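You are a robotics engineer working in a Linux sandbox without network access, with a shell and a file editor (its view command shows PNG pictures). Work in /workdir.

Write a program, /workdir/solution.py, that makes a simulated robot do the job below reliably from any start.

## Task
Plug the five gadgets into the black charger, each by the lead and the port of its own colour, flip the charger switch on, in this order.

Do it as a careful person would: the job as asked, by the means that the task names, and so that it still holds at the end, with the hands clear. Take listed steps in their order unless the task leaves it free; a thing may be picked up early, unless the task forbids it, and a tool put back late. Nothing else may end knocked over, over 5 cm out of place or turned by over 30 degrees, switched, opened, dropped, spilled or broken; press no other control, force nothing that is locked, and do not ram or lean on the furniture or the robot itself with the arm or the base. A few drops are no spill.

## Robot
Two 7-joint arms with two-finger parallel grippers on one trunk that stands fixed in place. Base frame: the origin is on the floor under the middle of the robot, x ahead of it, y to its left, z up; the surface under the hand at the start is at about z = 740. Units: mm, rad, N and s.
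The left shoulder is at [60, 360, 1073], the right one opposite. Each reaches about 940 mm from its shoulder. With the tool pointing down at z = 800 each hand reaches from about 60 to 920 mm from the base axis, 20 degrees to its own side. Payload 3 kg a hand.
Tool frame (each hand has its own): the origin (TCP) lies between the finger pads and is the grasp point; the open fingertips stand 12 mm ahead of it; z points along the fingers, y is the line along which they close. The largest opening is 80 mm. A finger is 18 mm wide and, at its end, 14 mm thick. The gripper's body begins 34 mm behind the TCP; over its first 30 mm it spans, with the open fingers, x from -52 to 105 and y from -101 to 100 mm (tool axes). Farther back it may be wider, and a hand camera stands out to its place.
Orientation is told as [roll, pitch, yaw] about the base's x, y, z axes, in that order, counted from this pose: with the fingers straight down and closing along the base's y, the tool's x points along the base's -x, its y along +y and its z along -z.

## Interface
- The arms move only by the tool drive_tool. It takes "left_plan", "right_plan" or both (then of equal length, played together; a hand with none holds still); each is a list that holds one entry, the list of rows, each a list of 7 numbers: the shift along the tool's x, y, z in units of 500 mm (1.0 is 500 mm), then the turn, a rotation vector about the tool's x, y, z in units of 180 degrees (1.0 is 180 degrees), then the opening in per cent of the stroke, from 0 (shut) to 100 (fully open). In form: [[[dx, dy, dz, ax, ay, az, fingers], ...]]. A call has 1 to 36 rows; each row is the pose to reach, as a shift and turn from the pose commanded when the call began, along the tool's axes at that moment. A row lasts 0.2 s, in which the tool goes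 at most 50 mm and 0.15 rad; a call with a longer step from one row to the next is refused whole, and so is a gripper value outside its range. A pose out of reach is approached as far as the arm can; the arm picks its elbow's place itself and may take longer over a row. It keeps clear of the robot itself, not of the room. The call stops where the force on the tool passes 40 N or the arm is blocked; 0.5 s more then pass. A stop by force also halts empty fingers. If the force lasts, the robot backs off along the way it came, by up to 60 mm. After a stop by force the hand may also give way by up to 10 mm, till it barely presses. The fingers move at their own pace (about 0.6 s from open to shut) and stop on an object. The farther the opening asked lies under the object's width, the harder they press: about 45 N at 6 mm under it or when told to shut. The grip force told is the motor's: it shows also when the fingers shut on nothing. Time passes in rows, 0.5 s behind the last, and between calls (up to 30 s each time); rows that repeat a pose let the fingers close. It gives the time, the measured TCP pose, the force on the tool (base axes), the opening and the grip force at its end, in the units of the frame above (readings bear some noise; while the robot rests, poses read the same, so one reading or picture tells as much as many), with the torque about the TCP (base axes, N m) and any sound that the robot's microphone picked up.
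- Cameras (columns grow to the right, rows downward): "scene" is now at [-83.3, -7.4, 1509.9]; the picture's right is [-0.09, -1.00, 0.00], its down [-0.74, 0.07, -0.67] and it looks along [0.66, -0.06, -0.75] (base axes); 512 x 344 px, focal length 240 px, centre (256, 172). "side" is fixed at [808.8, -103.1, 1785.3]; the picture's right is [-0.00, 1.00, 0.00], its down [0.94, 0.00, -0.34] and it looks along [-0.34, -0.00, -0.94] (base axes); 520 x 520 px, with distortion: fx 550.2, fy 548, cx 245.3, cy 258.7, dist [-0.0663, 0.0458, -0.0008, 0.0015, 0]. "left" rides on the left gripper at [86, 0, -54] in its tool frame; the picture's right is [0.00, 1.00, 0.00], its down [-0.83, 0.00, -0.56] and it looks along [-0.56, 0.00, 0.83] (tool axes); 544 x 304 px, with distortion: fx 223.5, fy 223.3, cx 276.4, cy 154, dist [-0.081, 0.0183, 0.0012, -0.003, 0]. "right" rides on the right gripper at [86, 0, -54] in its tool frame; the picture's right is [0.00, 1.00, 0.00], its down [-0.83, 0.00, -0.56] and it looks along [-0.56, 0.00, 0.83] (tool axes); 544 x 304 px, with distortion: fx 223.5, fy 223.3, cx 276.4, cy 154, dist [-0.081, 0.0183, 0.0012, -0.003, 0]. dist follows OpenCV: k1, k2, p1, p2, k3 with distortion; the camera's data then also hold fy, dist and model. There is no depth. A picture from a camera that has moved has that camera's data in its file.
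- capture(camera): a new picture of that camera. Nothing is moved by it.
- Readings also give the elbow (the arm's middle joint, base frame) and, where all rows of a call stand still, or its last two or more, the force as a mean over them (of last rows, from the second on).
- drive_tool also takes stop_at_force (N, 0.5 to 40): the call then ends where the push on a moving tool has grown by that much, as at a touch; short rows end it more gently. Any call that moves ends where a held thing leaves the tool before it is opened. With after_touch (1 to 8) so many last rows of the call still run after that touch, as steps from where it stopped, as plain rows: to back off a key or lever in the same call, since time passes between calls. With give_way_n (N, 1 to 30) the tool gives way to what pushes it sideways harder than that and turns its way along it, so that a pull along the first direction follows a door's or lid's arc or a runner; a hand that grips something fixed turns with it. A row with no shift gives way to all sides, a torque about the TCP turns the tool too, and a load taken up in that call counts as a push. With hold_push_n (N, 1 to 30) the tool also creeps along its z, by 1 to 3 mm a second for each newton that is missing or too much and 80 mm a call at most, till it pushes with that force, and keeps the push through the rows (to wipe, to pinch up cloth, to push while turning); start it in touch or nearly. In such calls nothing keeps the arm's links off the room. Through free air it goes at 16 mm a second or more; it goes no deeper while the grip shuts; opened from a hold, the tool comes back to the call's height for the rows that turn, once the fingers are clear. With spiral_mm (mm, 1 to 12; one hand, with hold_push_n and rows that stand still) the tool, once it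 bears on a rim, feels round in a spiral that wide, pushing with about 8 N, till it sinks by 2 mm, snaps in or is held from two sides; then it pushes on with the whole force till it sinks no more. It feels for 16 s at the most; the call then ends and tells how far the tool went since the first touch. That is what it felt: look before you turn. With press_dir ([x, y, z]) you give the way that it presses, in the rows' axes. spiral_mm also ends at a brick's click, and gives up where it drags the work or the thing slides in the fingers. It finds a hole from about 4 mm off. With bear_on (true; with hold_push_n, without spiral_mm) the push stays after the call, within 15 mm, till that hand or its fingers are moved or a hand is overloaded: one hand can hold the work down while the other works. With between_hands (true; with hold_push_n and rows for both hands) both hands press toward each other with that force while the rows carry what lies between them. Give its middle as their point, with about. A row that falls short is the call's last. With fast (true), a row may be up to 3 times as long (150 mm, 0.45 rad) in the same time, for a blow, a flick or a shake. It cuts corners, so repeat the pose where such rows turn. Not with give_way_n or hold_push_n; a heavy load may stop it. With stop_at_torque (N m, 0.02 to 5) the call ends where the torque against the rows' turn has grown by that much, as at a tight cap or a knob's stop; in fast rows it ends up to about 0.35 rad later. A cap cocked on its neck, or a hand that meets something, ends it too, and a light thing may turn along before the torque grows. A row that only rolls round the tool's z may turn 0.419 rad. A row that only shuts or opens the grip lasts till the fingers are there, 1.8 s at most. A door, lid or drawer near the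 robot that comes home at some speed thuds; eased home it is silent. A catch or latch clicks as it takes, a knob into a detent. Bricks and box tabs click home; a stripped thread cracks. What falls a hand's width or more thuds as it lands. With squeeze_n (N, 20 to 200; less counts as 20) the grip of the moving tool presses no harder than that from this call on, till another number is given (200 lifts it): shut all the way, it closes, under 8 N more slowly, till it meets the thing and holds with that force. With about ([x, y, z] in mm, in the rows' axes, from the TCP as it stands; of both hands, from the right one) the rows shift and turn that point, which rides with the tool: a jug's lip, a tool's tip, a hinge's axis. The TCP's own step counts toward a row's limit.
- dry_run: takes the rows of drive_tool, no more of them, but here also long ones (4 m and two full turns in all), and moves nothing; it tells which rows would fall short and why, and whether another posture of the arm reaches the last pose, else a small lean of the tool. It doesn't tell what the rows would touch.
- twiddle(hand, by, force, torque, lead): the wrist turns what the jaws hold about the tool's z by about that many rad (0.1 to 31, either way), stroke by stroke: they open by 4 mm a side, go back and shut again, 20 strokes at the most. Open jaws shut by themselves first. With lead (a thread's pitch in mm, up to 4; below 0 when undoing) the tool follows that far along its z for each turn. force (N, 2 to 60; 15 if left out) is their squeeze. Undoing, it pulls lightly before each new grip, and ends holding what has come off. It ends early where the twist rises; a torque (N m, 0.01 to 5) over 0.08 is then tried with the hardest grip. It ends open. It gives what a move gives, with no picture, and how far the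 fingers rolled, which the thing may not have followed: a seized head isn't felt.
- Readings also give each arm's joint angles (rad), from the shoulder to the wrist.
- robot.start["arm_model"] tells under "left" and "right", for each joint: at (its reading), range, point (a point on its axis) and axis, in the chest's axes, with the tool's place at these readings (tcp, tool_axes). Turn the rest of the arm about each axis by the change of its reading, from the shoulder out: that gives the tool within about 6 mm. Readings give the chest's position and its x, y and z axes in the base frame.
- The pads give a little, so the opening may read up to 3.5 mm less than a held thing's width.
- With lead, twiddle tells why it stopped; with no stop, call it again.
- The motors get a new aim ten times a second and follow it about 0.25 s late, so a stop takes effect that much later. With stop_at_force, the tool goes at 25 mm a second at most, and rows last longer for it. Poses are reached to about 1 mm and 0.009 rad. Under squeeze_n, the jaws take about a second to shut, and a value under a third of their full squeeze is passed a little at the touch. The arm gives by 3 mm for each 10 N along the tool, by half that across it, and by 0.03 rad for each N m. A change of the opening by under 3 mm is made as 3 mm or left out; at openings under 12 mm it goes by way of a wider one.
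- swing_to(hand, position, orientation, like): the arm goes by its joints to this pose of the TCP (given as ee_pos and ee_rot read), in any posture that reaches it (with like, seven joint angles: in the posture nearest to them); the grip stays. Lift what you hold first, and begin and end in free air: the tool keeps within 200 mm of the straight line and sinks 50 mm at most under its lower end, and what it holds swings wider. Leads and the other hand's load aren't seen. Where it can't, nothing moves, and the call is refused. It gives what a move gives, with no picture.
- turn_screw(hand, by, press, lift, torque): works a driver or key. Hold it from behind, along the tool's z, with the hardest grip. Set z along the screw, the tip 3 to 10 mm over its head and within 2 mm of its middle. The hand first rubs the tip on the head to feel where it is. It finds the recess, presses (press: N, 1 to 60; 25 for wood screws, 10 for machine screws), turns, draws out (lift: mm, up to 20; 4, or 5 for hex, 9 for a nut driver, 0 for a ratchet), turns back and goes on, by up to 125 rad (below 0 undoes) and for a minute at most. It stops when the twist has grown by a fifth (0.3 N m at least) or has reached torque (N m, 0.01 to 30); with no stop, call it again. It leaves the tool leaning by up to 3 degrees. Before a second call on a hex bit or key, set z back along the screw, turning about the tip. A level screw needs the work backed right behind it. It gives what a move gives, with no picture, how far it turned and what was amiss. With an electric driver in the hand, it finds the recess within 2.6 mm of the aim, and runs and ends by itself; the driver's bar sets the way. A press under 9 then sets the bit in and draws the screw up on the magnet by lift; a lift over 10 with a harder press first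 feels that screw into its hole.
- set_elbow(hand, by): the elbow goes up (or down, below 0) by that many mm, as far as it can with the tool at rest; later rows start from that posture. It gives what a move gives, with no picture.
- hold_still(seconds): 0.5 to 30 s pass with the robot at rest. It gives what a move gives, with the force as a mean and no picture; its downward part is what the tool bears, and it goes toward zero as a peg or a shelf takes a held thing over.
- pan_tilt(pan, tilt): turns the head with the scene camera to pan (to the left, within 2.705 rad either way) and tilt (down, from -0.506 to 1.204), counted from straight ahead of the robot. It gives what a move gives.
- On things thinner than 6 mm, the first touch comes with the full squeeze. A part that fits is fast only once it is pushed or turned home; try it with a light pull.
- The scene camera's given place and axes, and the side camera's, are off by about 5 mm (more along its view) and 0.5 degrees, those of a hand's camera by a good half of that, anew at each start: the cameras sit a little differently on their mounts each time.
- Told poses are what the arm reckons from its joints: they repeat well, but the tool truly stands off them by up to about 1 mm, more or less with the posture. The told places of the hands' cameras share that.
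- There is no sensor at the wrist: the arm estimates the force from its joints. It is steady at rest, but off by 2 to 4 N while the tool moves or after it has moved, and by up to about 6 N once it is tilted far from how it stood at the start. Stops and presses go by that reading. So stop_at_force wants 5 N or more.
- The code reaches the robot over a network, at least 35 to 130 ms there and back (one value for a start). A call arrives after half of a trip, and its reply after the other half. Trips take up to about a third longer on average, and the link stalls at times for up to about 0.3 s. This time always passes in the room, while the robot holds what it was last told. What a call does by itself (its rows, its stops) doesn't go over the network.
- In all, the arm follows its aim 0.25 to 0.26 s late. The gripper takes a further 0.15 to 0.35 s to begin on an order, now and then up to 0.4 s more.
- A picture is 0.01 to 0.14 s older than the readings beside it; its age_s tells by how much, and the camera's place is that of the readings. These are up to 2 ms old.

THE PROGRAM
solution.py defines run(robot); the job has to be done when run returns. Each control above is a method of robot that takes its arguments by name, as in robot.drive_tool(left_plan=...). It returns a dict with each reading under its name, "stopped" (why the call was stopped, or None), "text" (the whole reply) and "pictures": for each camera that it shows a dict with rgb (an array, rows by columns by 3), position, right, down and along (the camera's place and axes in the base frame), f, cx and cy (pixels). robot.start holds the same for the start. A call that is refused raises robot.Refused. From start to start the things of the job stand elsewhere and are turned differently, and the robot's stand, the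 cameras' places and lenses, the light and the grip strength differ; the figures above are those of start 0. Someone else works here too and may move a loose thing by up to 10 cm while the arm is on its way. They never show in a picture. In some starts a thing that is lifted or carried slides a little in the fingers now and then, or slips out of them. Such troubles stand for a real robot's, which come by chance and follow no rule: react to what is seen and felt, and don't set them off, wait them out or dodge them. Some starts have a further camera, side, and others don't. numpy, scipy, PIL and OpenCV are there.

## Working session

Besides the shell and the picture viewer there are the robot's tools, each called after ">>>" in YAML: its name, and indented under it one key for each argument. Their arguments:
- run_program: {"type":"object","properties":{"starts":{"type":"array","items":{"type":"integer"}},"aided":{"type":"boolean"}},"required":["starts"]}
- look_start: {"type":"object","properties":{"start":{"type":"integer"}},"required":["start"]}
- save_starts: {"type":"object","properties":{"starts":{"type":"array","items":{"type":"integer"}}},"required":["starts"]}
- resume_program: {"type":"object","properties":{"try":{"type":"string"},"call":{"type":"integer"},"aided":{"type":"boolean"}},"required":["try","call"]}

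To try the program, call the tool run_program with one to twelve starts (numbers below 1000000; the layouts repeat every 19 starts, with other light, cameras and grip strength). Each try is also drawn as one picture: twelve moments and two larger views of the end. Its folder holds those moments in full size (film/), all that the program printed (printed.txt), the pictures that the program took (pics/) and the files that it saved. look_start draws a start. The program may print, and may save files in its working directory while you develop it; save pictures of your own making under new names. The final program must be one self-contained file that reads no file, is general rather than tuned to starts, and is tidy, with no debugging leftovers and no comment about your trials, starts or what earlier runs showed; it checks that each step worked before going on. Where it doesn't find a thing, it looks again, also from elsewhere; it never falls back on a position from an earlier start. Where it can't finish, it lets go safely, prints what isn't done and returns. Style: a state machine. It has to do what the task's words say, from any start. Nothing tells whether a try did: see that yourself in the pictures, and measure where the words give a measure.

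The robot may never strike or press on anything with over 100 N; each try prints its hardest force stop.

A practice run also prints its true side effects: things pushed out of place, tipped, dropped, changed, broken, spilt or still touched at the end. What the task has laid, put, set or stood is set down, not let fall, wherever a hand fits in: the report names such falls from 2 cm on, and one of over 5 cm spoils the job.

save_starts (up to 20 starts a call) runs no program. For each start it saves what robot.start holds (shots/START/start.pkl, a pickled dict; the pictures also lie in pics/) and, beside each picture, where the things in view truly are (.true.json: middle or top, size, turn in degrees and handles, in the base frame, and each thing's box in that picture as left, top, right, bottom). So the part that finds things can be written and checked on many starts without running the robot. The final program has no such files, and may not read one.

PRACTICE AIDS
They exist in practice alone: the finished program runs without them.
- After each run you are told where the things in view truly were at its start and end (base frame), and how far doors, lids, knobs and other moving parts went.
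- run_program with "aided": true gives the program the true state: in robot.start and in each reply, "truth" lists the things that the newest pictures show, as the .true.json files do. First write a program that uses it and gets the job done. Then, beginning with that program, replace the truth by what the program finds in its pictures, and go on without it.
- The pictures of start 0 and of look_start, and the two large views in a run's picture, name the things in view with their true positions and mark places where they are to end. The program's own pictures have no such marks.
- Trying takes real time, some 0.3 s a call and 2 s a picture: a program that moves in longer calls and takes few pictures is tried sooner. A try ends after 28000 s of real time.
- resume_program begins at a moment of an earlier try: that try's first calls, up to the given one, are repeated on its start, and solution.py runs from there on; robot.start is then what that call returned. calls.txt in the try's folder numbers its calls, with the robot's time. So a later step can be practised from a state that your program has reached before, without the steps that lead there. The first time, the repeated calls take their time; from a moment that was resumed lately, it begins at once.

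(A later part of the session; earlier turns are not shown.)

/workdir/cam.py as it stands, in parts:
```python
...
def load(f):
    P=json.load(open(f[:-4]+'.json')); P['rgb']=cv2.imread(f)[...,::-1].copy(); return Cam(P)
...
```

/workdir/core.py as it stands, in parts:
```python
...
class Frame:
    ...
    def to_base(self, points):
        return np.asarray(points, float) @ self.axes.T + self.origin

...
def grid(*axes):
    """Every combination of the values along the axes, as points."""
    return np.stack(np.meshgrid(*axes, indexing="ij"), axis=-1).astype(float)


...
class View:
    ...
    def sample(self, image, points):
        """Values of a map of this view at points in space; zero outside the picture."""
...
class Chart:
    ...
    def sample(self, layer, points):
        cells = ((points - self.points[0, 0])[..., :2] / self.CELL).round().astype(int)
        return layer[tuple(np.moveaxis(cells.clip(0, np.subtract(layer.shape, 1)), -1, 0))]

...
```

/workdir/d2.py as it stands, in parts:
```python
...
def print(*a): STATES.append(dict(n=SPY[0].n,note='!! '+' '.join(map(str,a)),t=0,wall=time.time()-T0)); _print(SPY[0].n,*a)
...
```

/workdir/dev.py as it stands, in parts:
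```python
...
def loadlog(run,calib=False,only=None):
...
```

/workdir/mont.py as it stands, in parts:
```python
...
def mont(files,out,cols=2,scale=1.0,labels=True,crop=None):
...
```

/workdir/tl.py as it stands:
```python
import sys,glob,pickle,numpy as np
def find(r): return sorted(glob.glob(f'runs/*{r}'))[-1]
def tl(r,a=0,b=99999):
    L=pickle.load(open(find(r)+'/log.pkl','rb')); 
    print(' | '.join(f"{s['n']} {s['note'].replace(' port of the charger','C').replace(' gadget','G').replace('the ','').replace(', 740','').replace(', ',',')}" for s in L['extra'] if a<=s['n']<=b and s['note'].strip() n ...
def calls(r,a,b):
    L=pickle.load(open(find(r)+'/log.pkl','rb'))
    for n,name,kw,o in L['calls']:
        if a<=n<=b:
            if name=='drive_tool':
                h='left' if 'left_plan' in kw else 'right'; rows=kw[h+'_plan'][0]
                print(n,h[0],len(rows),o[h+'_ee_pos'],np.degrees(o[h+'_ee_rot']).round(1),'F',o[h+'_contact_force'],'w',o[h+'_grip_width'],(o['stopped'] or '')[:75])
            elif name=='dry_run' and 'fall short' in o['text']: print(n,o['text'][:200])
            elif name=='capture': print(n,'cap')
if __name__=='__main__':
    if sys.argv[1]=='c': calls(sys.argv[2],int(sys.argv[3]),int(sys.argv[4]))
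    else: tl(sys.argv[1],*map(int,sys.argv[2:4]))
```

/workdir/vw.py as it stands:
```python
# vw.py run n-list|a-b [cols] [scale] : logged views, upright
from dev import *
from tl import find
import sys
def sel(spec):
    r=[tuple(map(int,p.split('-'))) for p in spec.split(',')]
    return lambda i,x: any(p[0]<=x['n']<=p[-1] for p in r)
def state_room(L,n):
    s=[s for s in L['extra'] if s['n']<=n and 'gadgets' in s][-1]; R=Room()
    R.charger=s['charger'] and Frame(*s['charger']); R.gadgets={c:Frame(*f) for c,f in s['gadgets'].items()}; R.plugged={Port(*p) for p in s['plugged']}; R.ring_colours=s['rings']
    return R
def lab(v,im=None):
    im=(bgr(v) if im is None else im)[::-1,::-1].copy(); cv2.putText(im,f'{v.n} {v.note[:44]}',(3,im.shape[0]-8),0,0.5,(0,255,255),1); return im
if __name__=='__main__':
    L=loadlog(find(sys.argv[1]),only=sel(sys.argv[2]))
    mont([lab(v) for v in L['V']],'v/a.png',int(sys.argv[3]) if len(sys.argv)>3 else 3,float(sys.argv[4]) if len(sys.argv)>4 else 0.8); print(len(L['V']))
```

```bash
cd /workdir; cat > top.py <<'E'
# top.py run ranges [cols]: rectified top views of the overview looks, with what was done next
from vw import *
def ortho(views,C,s=2.0,u=(-380,60),v=(-470,400),z=4):
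    pts=C.to_base(grid(np.arange(u[1],u[0],-s),np.arange(v[1],v[0],-s),[z])[:,:,0]); im=np.zeros(pts.shape); best=np.full(pts.shape[:2],1e9)
    for w in views:
        d=np.linalg.norm((pts-w.origin)[...,:2],axis=2)+1e4*(w.sample(w.clear,pts)<0.9); m=d<best; best[m]=d[m]; im[m]=w.sample(w.rgb,pts)[m]
    im=im*170/np.median(im)
    return im.clip(0,255).astype(np.uint8)[...,::-1].copy()
def short(n):
    w=n.split(); return w[0][:3]+'.'+w[2][0]+('C' if 'charger' in n else 'G')+(w[-1][0].upper() if w[0]=='pick' else '') if w[0] in('pick','lay','insert','tow') else '!' if w[0]=='!!' else w[0][:4]
if __name__=='__main__':
    f=sel(sys.argv[2]); L=loadlog(find(sys.argv[1]),only=lambda i,x:f(i,x) and x['note'].startswith('choose')); ims=[]
    S=L['extra']; st=[s['n'] for s in S if s['note'].startswith('choose')]; G={}
    for v in L['V']: G.setdefault(max(n for n in st if n<v.n),[]).append(v)
    for n,vs in G.items():
        im=ortho(vs,state_room(L,n).charger); nx=min([k for k in st if k>n]+[1e9])
        cv2.putText(im,str(n)+' '+' '.join(short(s['note']) for s in S if n<s['n']<=nx and not s['note'].startswith('choose')),(3,im.shape[0]-6),0,0.45,(0,0,255),1); ims.append(im)
    mont(ims,'v/a.png',int(sys.argv[3]) if len(sys.argv)>3 else 4,1.0); print(len(ims))
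E
python top.py 015_start217 0-760
```

```text
16
```

View /workdir/v/a.png

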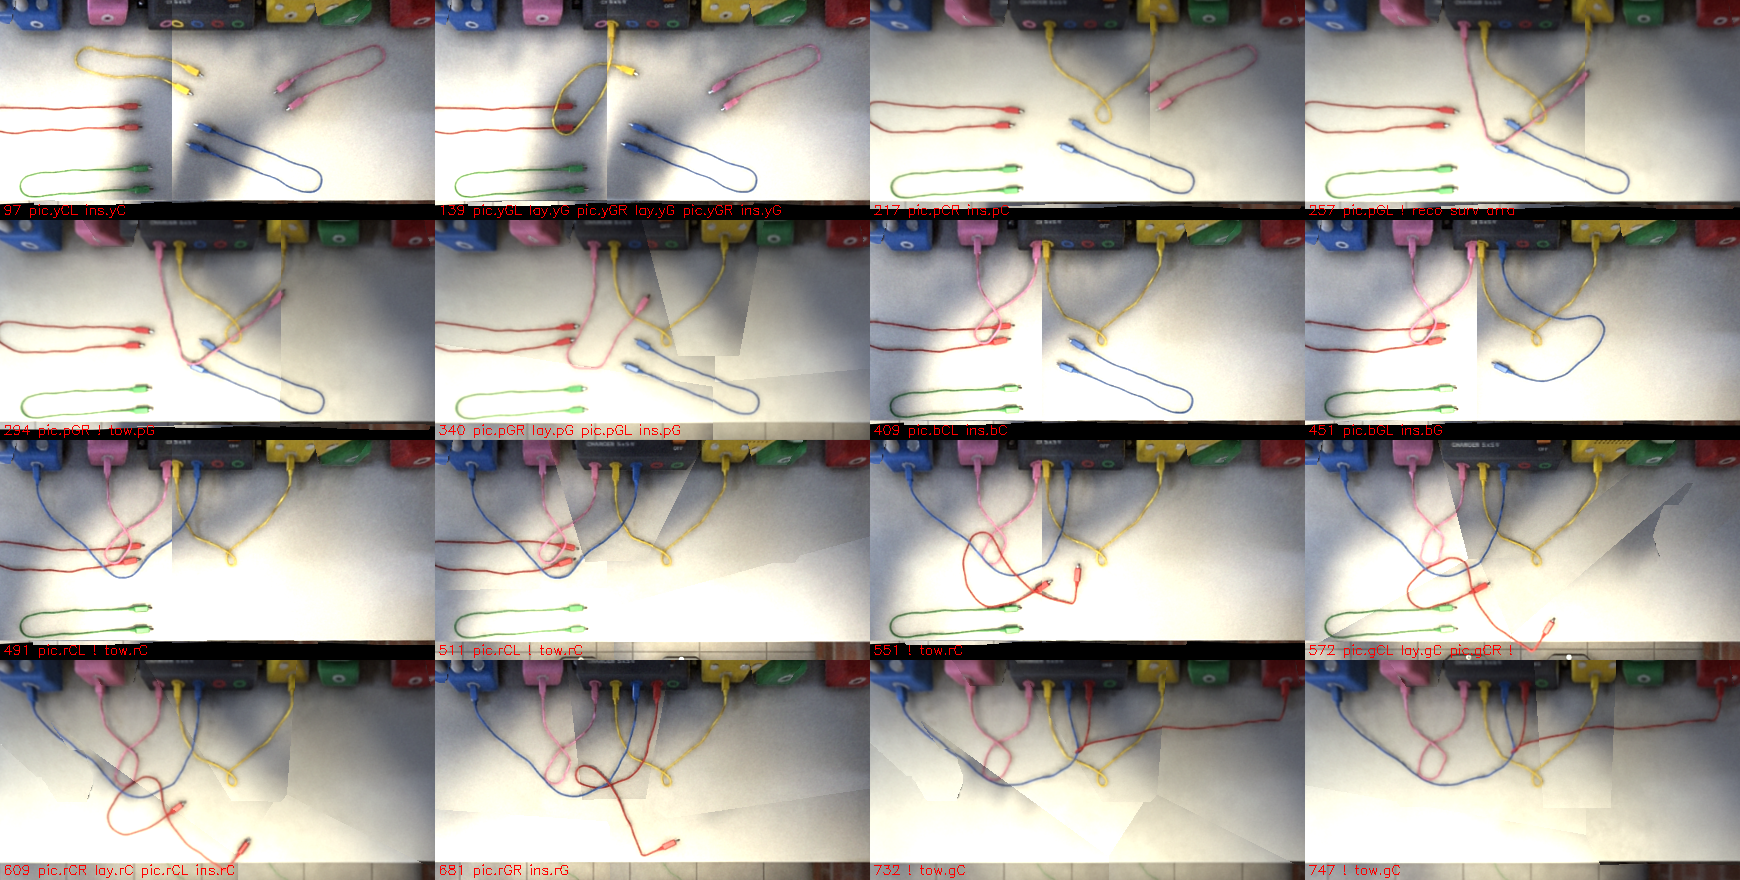

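```bash
cd /workdir; python top.py 015_start210 0-1300; cp v/a.png v/b.png; python top.py 015_start212 0-830
```

```text
20
16
```

View /workdir/v/b.png

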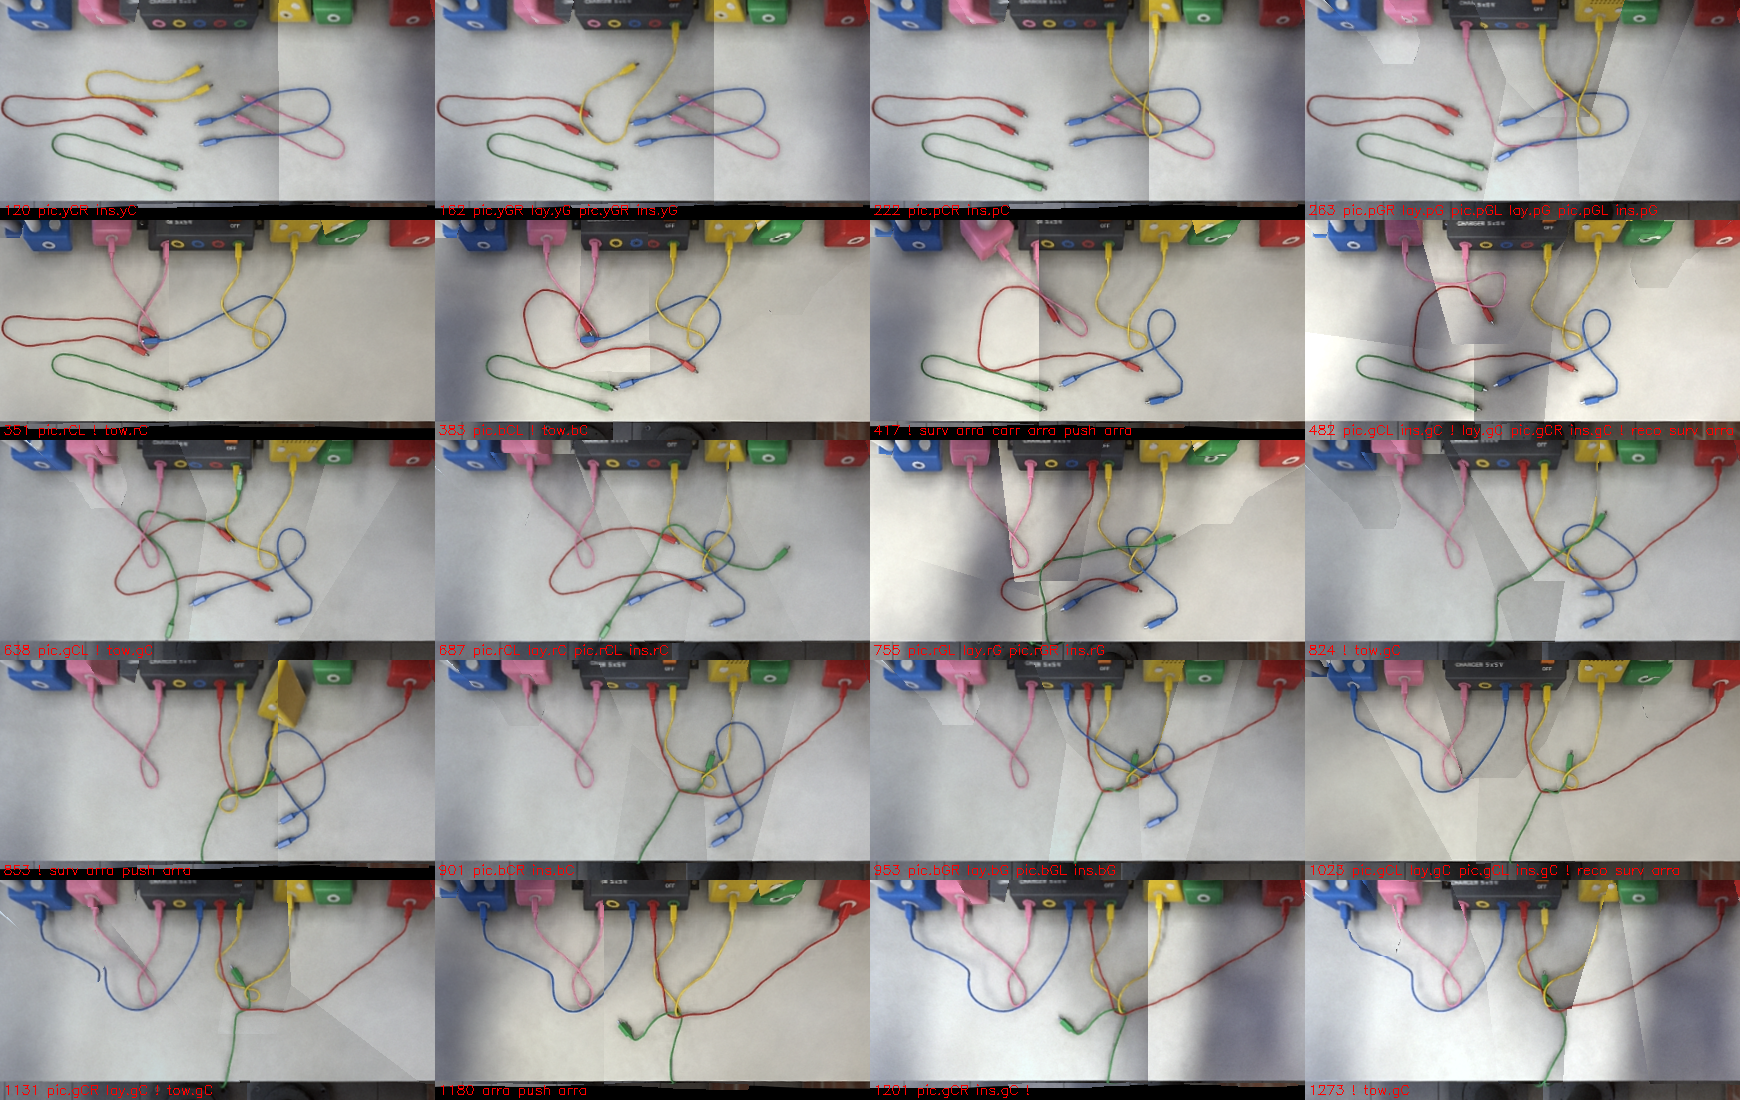

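View /workdir/v/a.png

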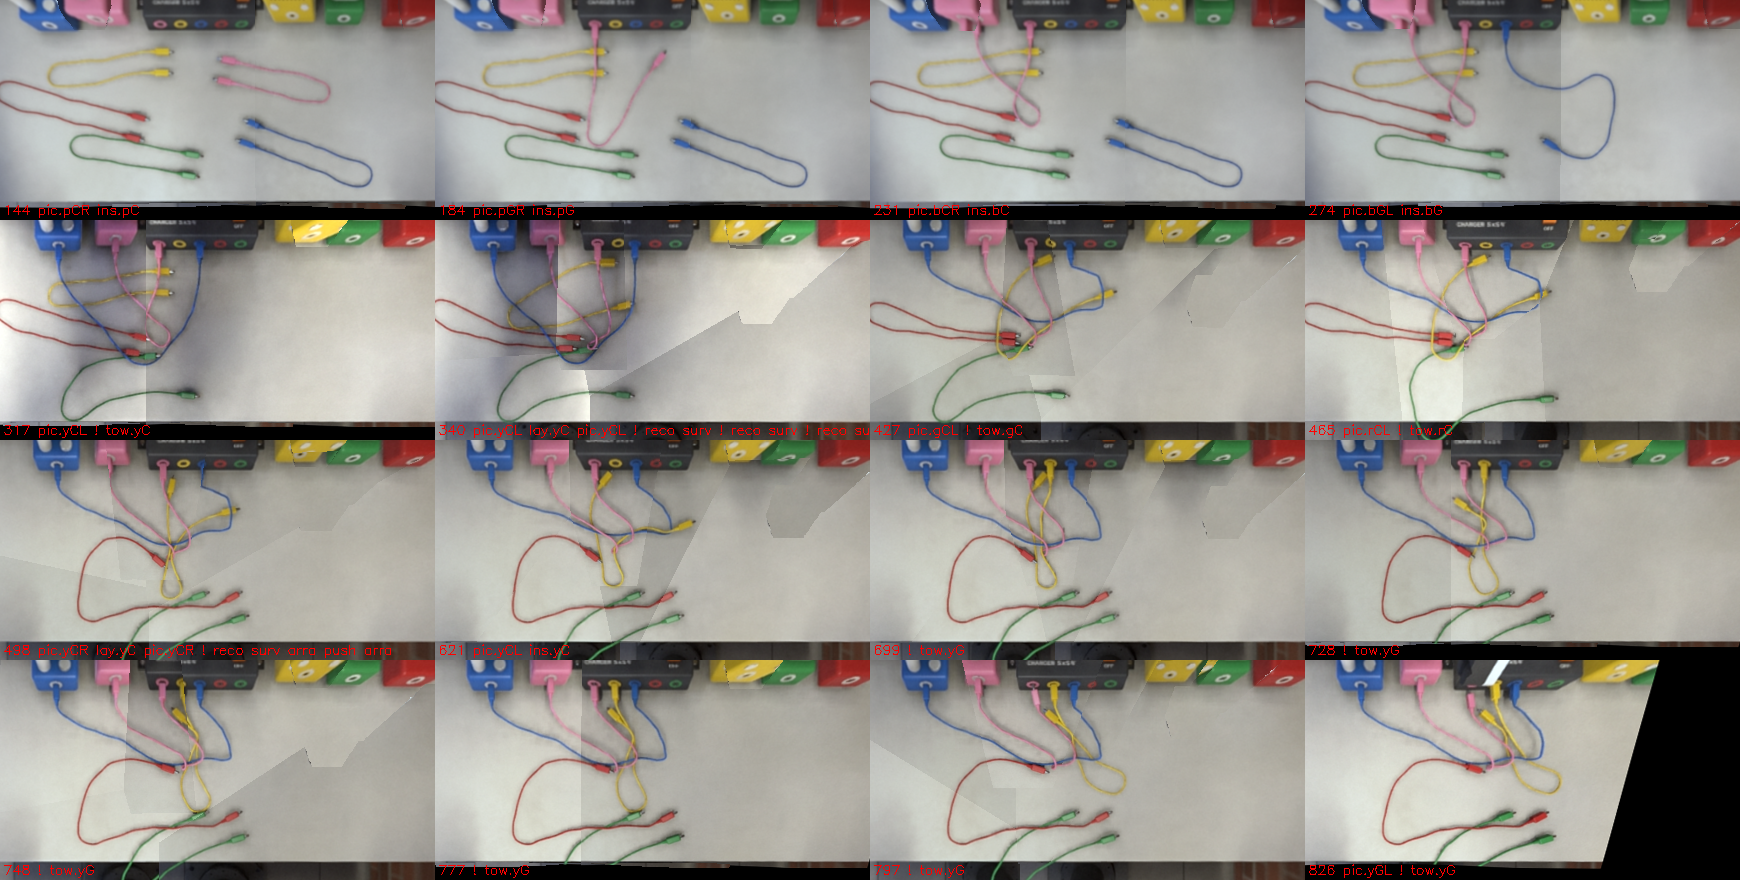

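```bash
cd /workdir; cat > t23.py <<'E'
from vw import *
ims=[]
for s in range(209,219):
    L=pickle.load(open(find(f'015_start{s}')+'/log.pkl','rb')); S=[x for x in L['extra'] if 'rings' in x and x['rings'].any()]
    if s in (210,):print(S[0]['rings'])
    r=S[0]['rings']; print(s,linear_sum_assignment(r,maximize=True)[1],r[range(5),[1,4,3,0,2]].round(1),end=' | ')
L=loadlog(find('015_start210'),only=lambda i,x:i<8); R=state_room(L,40)
for v in L['V']:
    pts=R.charger.to_base(np.moveaxis(grid([0],np.arange(100,-100,-0.5),np.arange(50,5,-0.5))[0],0,1))
    ims.append(v.sample(v.rgb,pts).clip(0,255).astype(np.uint8)[...,::-1].copy())
from top import ortho
for run in ('015_start210','015_start217'):
    L=loadlog(find(run),only=lambda i,x:i<8); R=state_room(L,40)
    im=ortho(L['V'],R.charger,2.0,(-400,330),(-760,760),0)
    for v in range(-700,701,100): cv2.line(im,(int((760-v)/2),0),(int((760-v)/2),8),(0,0,255),1); cv2.putText(im,str(v),(int((760-v)/2)-12,20),0,0.35,(0,0,255),1)
    cv2.imwrite(f'v/{run}.png',im)
mont(ims,'v/b.png',4,1.0)
a=np.hstack([cv2.imread(f'v/015_start{s}.png') for s in (210,217)]); b=cv2.imread('v/b.png'); b=cv2.resize(b,(a.shape[1],int(b.shape[0]*a.shape[1]/b.shape[1])))
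cv2.imwrite('v/a.png',np.vstack([a,b]))
E
python t23.py; python tl.py 015_start209 440 700; python tl.py c 015_start209 484 531 | cut -c1-110 | head -32
```

```text
209 [1 4 3 0 2] [1.7 2.6 2.8 1.8 1.8] | [[0.   0.25 0.   0.   0.  ]
 [0.   0.   0.   0.   2.95]
 [2.   0.88 0.   1.63 0.  ]
 [0.   0.   0.   0.   0.  ]
 [0.   0.   1.54 0.   0.  ]]
210 [1 4 0 3 2] [0.3 2.9 1.6 0.  1.5] | 211 [1 4 3 0 2] [3.5 2.7 2.6 2.9 3.6] | 212 [1 4 3 0 2] [2.2 2.5 2.1 1.7 2.7] | 213 [1 4 3 0 2] [1.9 2.5 1.9 1.1 1.6] | 214 [1 4 3 0 2] [2.3 2.6 2.1 1.7 2.4] | 215 [1 4 3 0 2] [2.8 3.5 2.9 2.1 2.7] | 216 [1 4 3 0 2] [2.9 2.7 2.9 2.4 2.8] | 217 [1 4 3 0 2] [2.5 4.6 3.5 2.5 3.1] | 218 [1 4 3 0 2] [3.9 2.5 2.8 2.7 3.7] | 448 lay redG [327,-82,-129] [15,0,180,-3,1] | 454 pick redG [408,-81,-55] right | 470 insert redG [24,0,0,-5,1] | 531 !! The plug doesn't go into redG. | 531 lay redG [572,-462,0] [24,0,0,-5,1] | 537 pick redG [572,-411,0] right | 541 !! The red plug isn't where it was. | 591 !! The right hand has no free path. | 591 recover  | 592 survey  | 633 push red right | 662 pick redG [659,-421,2] right | 674 insert redG [24,0,0,-5,1] | 679 !! The ring of redG isn't where it was. | 679 recover  | 682 survey  wall 2103
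484 r 3 [641.9, -461.9, 777.7] [ -0.2 -23.7   0.1] F [-10.0, 0.5, 1.7] w 10.9 
485 r 3 [642.2, -461.8, 777.7] [ -0.2 -23.6   0.1] F [-20.3, 3.0, 2.5] w 10.9 
486 r 3 [642.2, -461.8, 777.8] [ -0.1 -23.5   0.1] F [-29.8, 4.7, 4.0] w 10.9 
487 r 2 [642.3, -461.9, 777.6] [ -0.1 -23.4   0.1] F [-33.0, 5.6, 4.4] w 10.9 
488 r 5 [642.3, -461.9, 777.3] [ -0.2 -23.9   0.2] F [-3.6, 0.2, 1.0] w 10.9 
489 r 3 [632.5, -461.7, 779.1] [ -0.2 -23.8   0.1] F [0.4, 0.0, -2.5] w 10.9 
490 r 3 [636.6, -462.0, 780.3] [ -0.2 -23.8   0.1] F [-2.3, -0.2, -3.6] w 10.9 
491 r 3 [639.7, -461.9, 780.1] [ -0.2 -23.8   0.1] F [-3.3, 0.4, -2.9] w 10.9 
492 r 3 [642.0, -461.8, 779.4] [ -0.1 -23.6   0. ] F [-5.5, -1.1, -2.4] w 10.9 
493 r 3 [642.4, -461.9, 778.9] [  0.2 -23.5  -0.1] F [-11.0, 2.5, -3.4] w 10.9 
494 r 2 [642.4, -461.9, 779.1] [  0.4 -23.4  -0.1] F [-13.0, -0.1, -3.7] w 10.9 
495 r 3 [642.4, -461.9, 779.1] [  0.4 -23.3  -0.1] F [-19.2, 1.5, -3.5] w 10.9 
496 r 3 [642.4, -462.0, 779.1] [  0.4 -23.2  -0.1] F [-29.1, 4.0, -2.7] w 10.9 
497 r 2 [642.4, -462.0, 778.9] [  0.4 -23.1  -0.1] F [-32.1, 4.6, -2.8] w 10.9 
498 r 5 [642.3, -461.9, 779.4] [  0.4 -23.6  -0.2] F [-3.4, -0.8, -3.4] w 10.9 
499 r 3 [634.3, -461.6, 777.1] [  0.3 -24.3  -0.2] F [5.2, -0.3, 0.8] w 10.9 
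500 r 2 [634.3, -461.5, 777.1] [ -0.2 -24.2   0. ] F [-0.4, 0.6, 4.1] w 10.9 
501 r 2 [634.4, -461.5, 777.1] [ -0.1 -24.2   0. ] F [-3.1, 1.5, 4.8] w 10.9 
502 r 3 [636.5, -462.3, 776.9] [ -0.2 -24.1   0.1] F [-5.3, 2.1, 5.7] w 10.9 
503 r 3 [638.2, -462.2, 776.7] [ -0.2 -24.    0.1] F [-6.6, 1.9, 6.2] w 10.9 
504 r 2 [639.4, -462.3, 776.4] [ -0.3 -23.9   0. ] F [-6.1, 0.2, 5.8] w 10.9 
505 r 2 [640.9, -462.4, 775.9] [ -0.2 -23.9   0. ] F [-6.0, -0.4, 4.1] w 10.9 
506 r 2 [642.2, -461.9, 775.6] [ -0.2 -23.8   0. ] F [-7.7, 0.0, 3.0] w 10.9 
507 r 2 [642.2, -462.0, 775.6] [ -0.1 -23.7   0.1] F [-11.0, 0.8, 3.3] w 10.9 
508 r 3 [642.2, -461.9, 775.7] [ -0.1 -23.5   0. ] F [-20.5, 1.3, 4.3] w 10.9 
509 r 2 [642.3, -462.0, 775.8] [ -0.1 -23.4   0. ] F [-23.7, 2.1, 4.7] w 10.9 
510 r 2 [642.3, -462.0, 775.9] [ -0.1 -23.2   0.1] F [-29.6, 3.7, 5.6] w 10.9 
511 r 6 [641.8, -461.9, 775.4] [ -0.2 -24.1   0.1] F [4.1, -2.6, 1.0] w 10.9 
512 r 3 [629.2, -459.6, 775.8] [ -0.2 -23.6   0. ] F [0.8, -1.3, -2.4] w 10.9 
513 r 4 [637.1, -459.5, 777.9] [ -0.1 -23.6   0. ] F [-2.5, 0.2, -3.7] w 10.9 
514 r 3 [640.9, -459.1, 777.8] [ -0.1 -23.6   0. ] F [-1.7, 0.4, -3.3] w 10.9 
515 r 3 [642.1, -460.1, 776.3] [ -0.2 -23.3   0. ] F [-8.6, -0.3, -5.9] w 10.9 
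```

View /workdir/v/a.png

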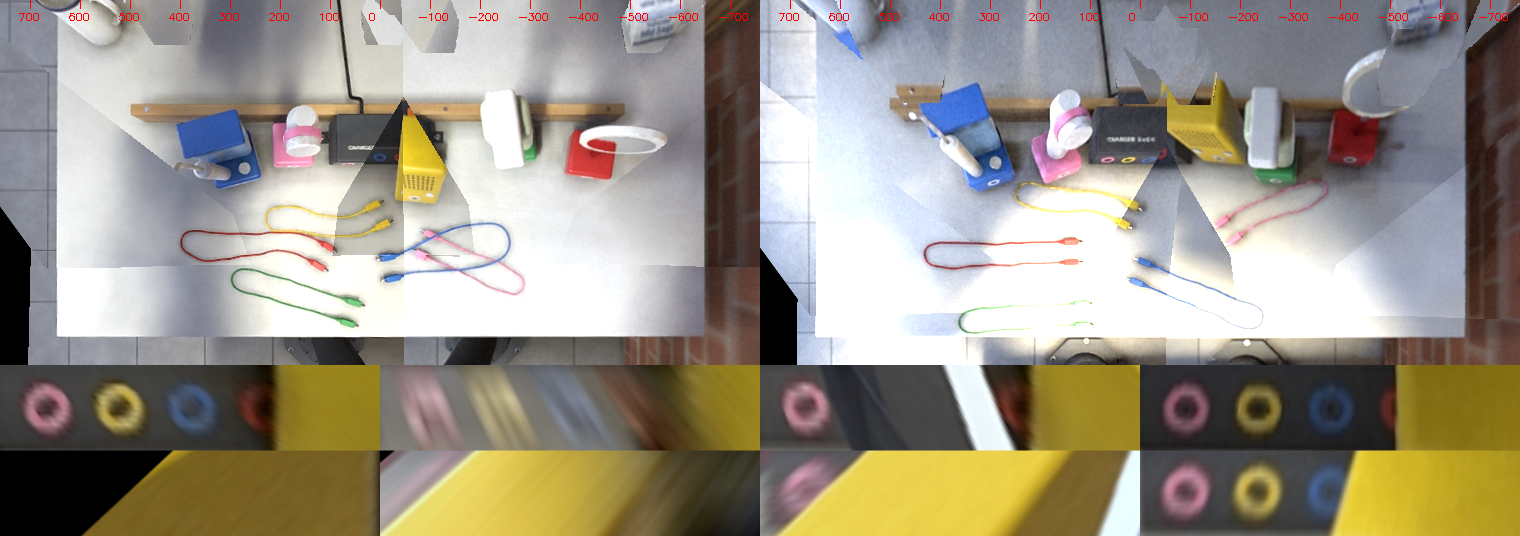

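```bash
cd /workdir && wc -l src/*.py && cat src/a_head.py src/b_geom.py src/c_shapes.py
```

```text
   28 src/a_head.py
   72 src/b_geom.py
   69 src/c_shapes.py
  240 src/d_view.py
  156 src/e_fit.py
  207 src/f_arm.py
  245 src/g_room.py
  338 src/h_plan.py
  482 src/i_job.py
 1837 total
"""Plug five gadgets into a charger, each by the lead of its colour, then switch it on.

The program is a state machine (class Job):

    SURVEY -> ARRANGE -> PLUG -> INSPECT -> SWITCH -> CONFIRM -> done

Everything is located with the hand cameras, by fitting models of the things to colour
maps. Each gadget is first backed against the batten, which takes the push of its plug.
Plugs are held from behind, with the hand leaning so that it clears the tall gadgets.

Units are mm, N and degrees. Each thing has a frame on the table: for a gadget or the
charger it lies under the port, with u pointing into the port, v to the left and z up; for
a plug it lies under the middle of the body, with u pointing along the pin.
"""
import itertools
from collections import Counter
from dataclasses import astuple, dataclass, replace
from functools import cached_property, lru_cache, partial

import cv2
import numpy as np
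from scipy.optimize import least_squares, linear_sum_assignment, nnls
from scipy.spatial.transform import Rotation

HANDS = ("left", "right")
COLOURS = ("red", "pink", "yellow", "green", "blue")
UP = np.array([0.0, 0.0, 1.0])


# --------------------------------------------------------------------------- geometry

def heading(yaw):
    return np.array([np.cos(np.radians(yaw)), np.sin(np.radians(yaw)), 0.0])


def wrap(angle):
    return (angle + 180.0) % 360.0 - 180.0


def ramp(x, zero, one):
    return np.clip((x - zero) / (one - zero), 0.0, 1.0)


def box(u0, u1, v0, v1, z0, z1):
    return np.array(list(itertools.product((u0, u1), (v0, v1), (z0, z1))), float)


def rounded(u0, u1, v0, v1, z0, z1, radius):
    """Points on the corners of a box with rounded edges."""
    core = box(u0 + radius, u1 - radius, v0 + radius, v1 - radius, z0 + radius, z1 - radius)
    ways = box(0, 1, 0, 1, 0, 1)[1:]
    ways /= np.linalg.norm(ways, axis=1, keepdims=True)
    return (core[:, None] + radius * box(-1, 1, -1, 1, -1, 1)[:, None] * ways).reshape(-1, 3)


@dataclass(frozen=True)
class Frame:
    """An upright frame on the table."""
    x: float
    y: float
    z: float
    yaw: float

    @classmethod
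    def at(cls, point, yaw):
        return cls(*map(float, point), float(yaw))

    @cached_property
    def origin(self):
        return np.array([self.x, self.y, self.z])

    @cached_property
    def axes(self):
        return np.column_stack([heading(self.yaw), heading(self.yaw + 90), UP])

    def to_base(self, points):
        return np.asarray(points, float) @ self.axes.T + self.origin

    def to_local(self, points):
        return (np.asarray(points, float) - self.origin) @ self.axes

    def shifted(self, du=0.0, dv=0.0, turn=0.0):
        return Frame.at(self.to_base([du, dv, 0.0]), self.yaw + turn)

    def distance(self, other):
        return float(np.hypot(self.x - other.x, self.y - other.y))



def grid(*axes):
    """Every combination of the values along the axes, as points."""
    return np.stack(np.meshgrid(*axes, indexing="ij"), axis=-1).astype(float)


def surface(limits, spacing=12.0):
    """Points all over the faces of a box."""
    limits = np.reshape(limits, (3, 2))
    points = grid(*[np.linspace(low, high, int((high - low) / spacing) + 2)
                    for low, high in limits]).reshape(-1, 3)
    return points[(points[:, :, None] == limits).any(axis=(1, 2))]


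# --------------------------------------------------------------------------- shapes

PORT_HEIGHT = 27.8
RING = (6.1, 12.0)                   # inner and outer radius of a port's ring
PAD = (9.5, -5.5, 9.4, 8.75)         # a pad's front, rear, depth and half width

SOCKETS = np.arange(-2, 3) * 38.0    # v of the charger's ports
SWITCH = np.array([43.4, -70.3, 60.0])
CHARGER = ((0, 76, -101, 101, 0, 55), (28, 58, -81, -60, 55, 63), (41, 64, -128, 128, 0, 8))
BATTEN = (87, 106, -468, 468, 0, 42)  # in the charger's frame

PLUG_HALF, PLUG_AXIS, PIN = 14.0, 6.0, 9.0
PLUG_BODY = rounded(-PLUG_HALF, PLUG_HALF, -6, 6, 0, 12, 2.0)
SEATED_PLUG = (-42, 0, -6, 6, 15, PORT_HEIGHT + 6)  # in its port's frame
PLUG_TAIL = np.vstack([box(-14, -14, -3.5, 3.5, 2.5, 9.5), box(-25, -25, -2.5, 2.5, 3.5, 8.5)])


@dataclass(frozen=True)
class Gadget:
    """A gadget: its coloured base, the boxes (u, v and z limits) of what stands on it, how
    it is held from above, its side of the charger, and how far its lead reaches."""
    depth: float
    width: float
    height: float
    upper: tuple
    hold: tuple                      # the point between the pads
    hold_width: float
    hold_yaws: tuple                 # 0: the pads take its sides, 90: its front and back
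    side: int
    lead: float

    @cached_property
    def base(self):
        return rounded(*self.boxes[0], 6.3)

    @cached_property
    def boxes(self):
        return ((0, self.depth, -self.width / 2, self.width / 2, 0, self.height),) + self.upper

    @cached_property
    def points(self):
        return np.vstack([surface(limits) for limits in self.boxes])


GADGETS = {
    "blue": Gadget(88, 83, 50, ((40, 86, -40, 40, 50, 144), (10, 34, 4, 28, 50, 150),
                                (-6, 26, 12, 20, 150, 212), (12, 34, -30, -8, 50, 57)),
                   (63, -14, 128), 46, (90,), 1, 400),
    "pink": Gadget(77, 72, 49, ((23, 63, -19, 19, 49, 168), (7, 42, -20, 20, 128, 170)),
                   (38, 0, 149), 40, (0,), 1, 310),
    "yellow": Gadget(70.5, 84, 128, ((-4, 0, -34, 34, 50, 66),), (35.3, 0, 111), 70.5, (90,), -1, 340),
    "green": Gadget(75, 70, 49, ((8, 68, -27, 27, 49, 150), (-18, 68, -17, 17, 148, 169)),
                    (37, 0, 160), 34, (0,), -1, 380),
    "red": Gadget(78, 78, 45, ((33, 47, -7, 7, 45, 100), (33, 47, -49, 49, 122, 174),
                               (33, 47, -42, 42, 106, 190), (33, 47, -26, 26, 99, 197)),
                  (40, 0, 183), 12, (90, 55, 125, 40, 140), -1, 460),
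}


def finger_solids(opening):
    solids = []
    for side in (-1, 1):
        def slab(half, near, far, z):
            return box(-half, half, side * (opening / 2 + near), side * (opening / 2 + far), z, z)
        solids += [np.vstack([slab(9, 0, 14, 10), slab(9, 0, 15, -6)]),
                   np.vstack([slab(9, 7, 17, -5), slab(11, 17, 28, -34)])]
    return solids
```

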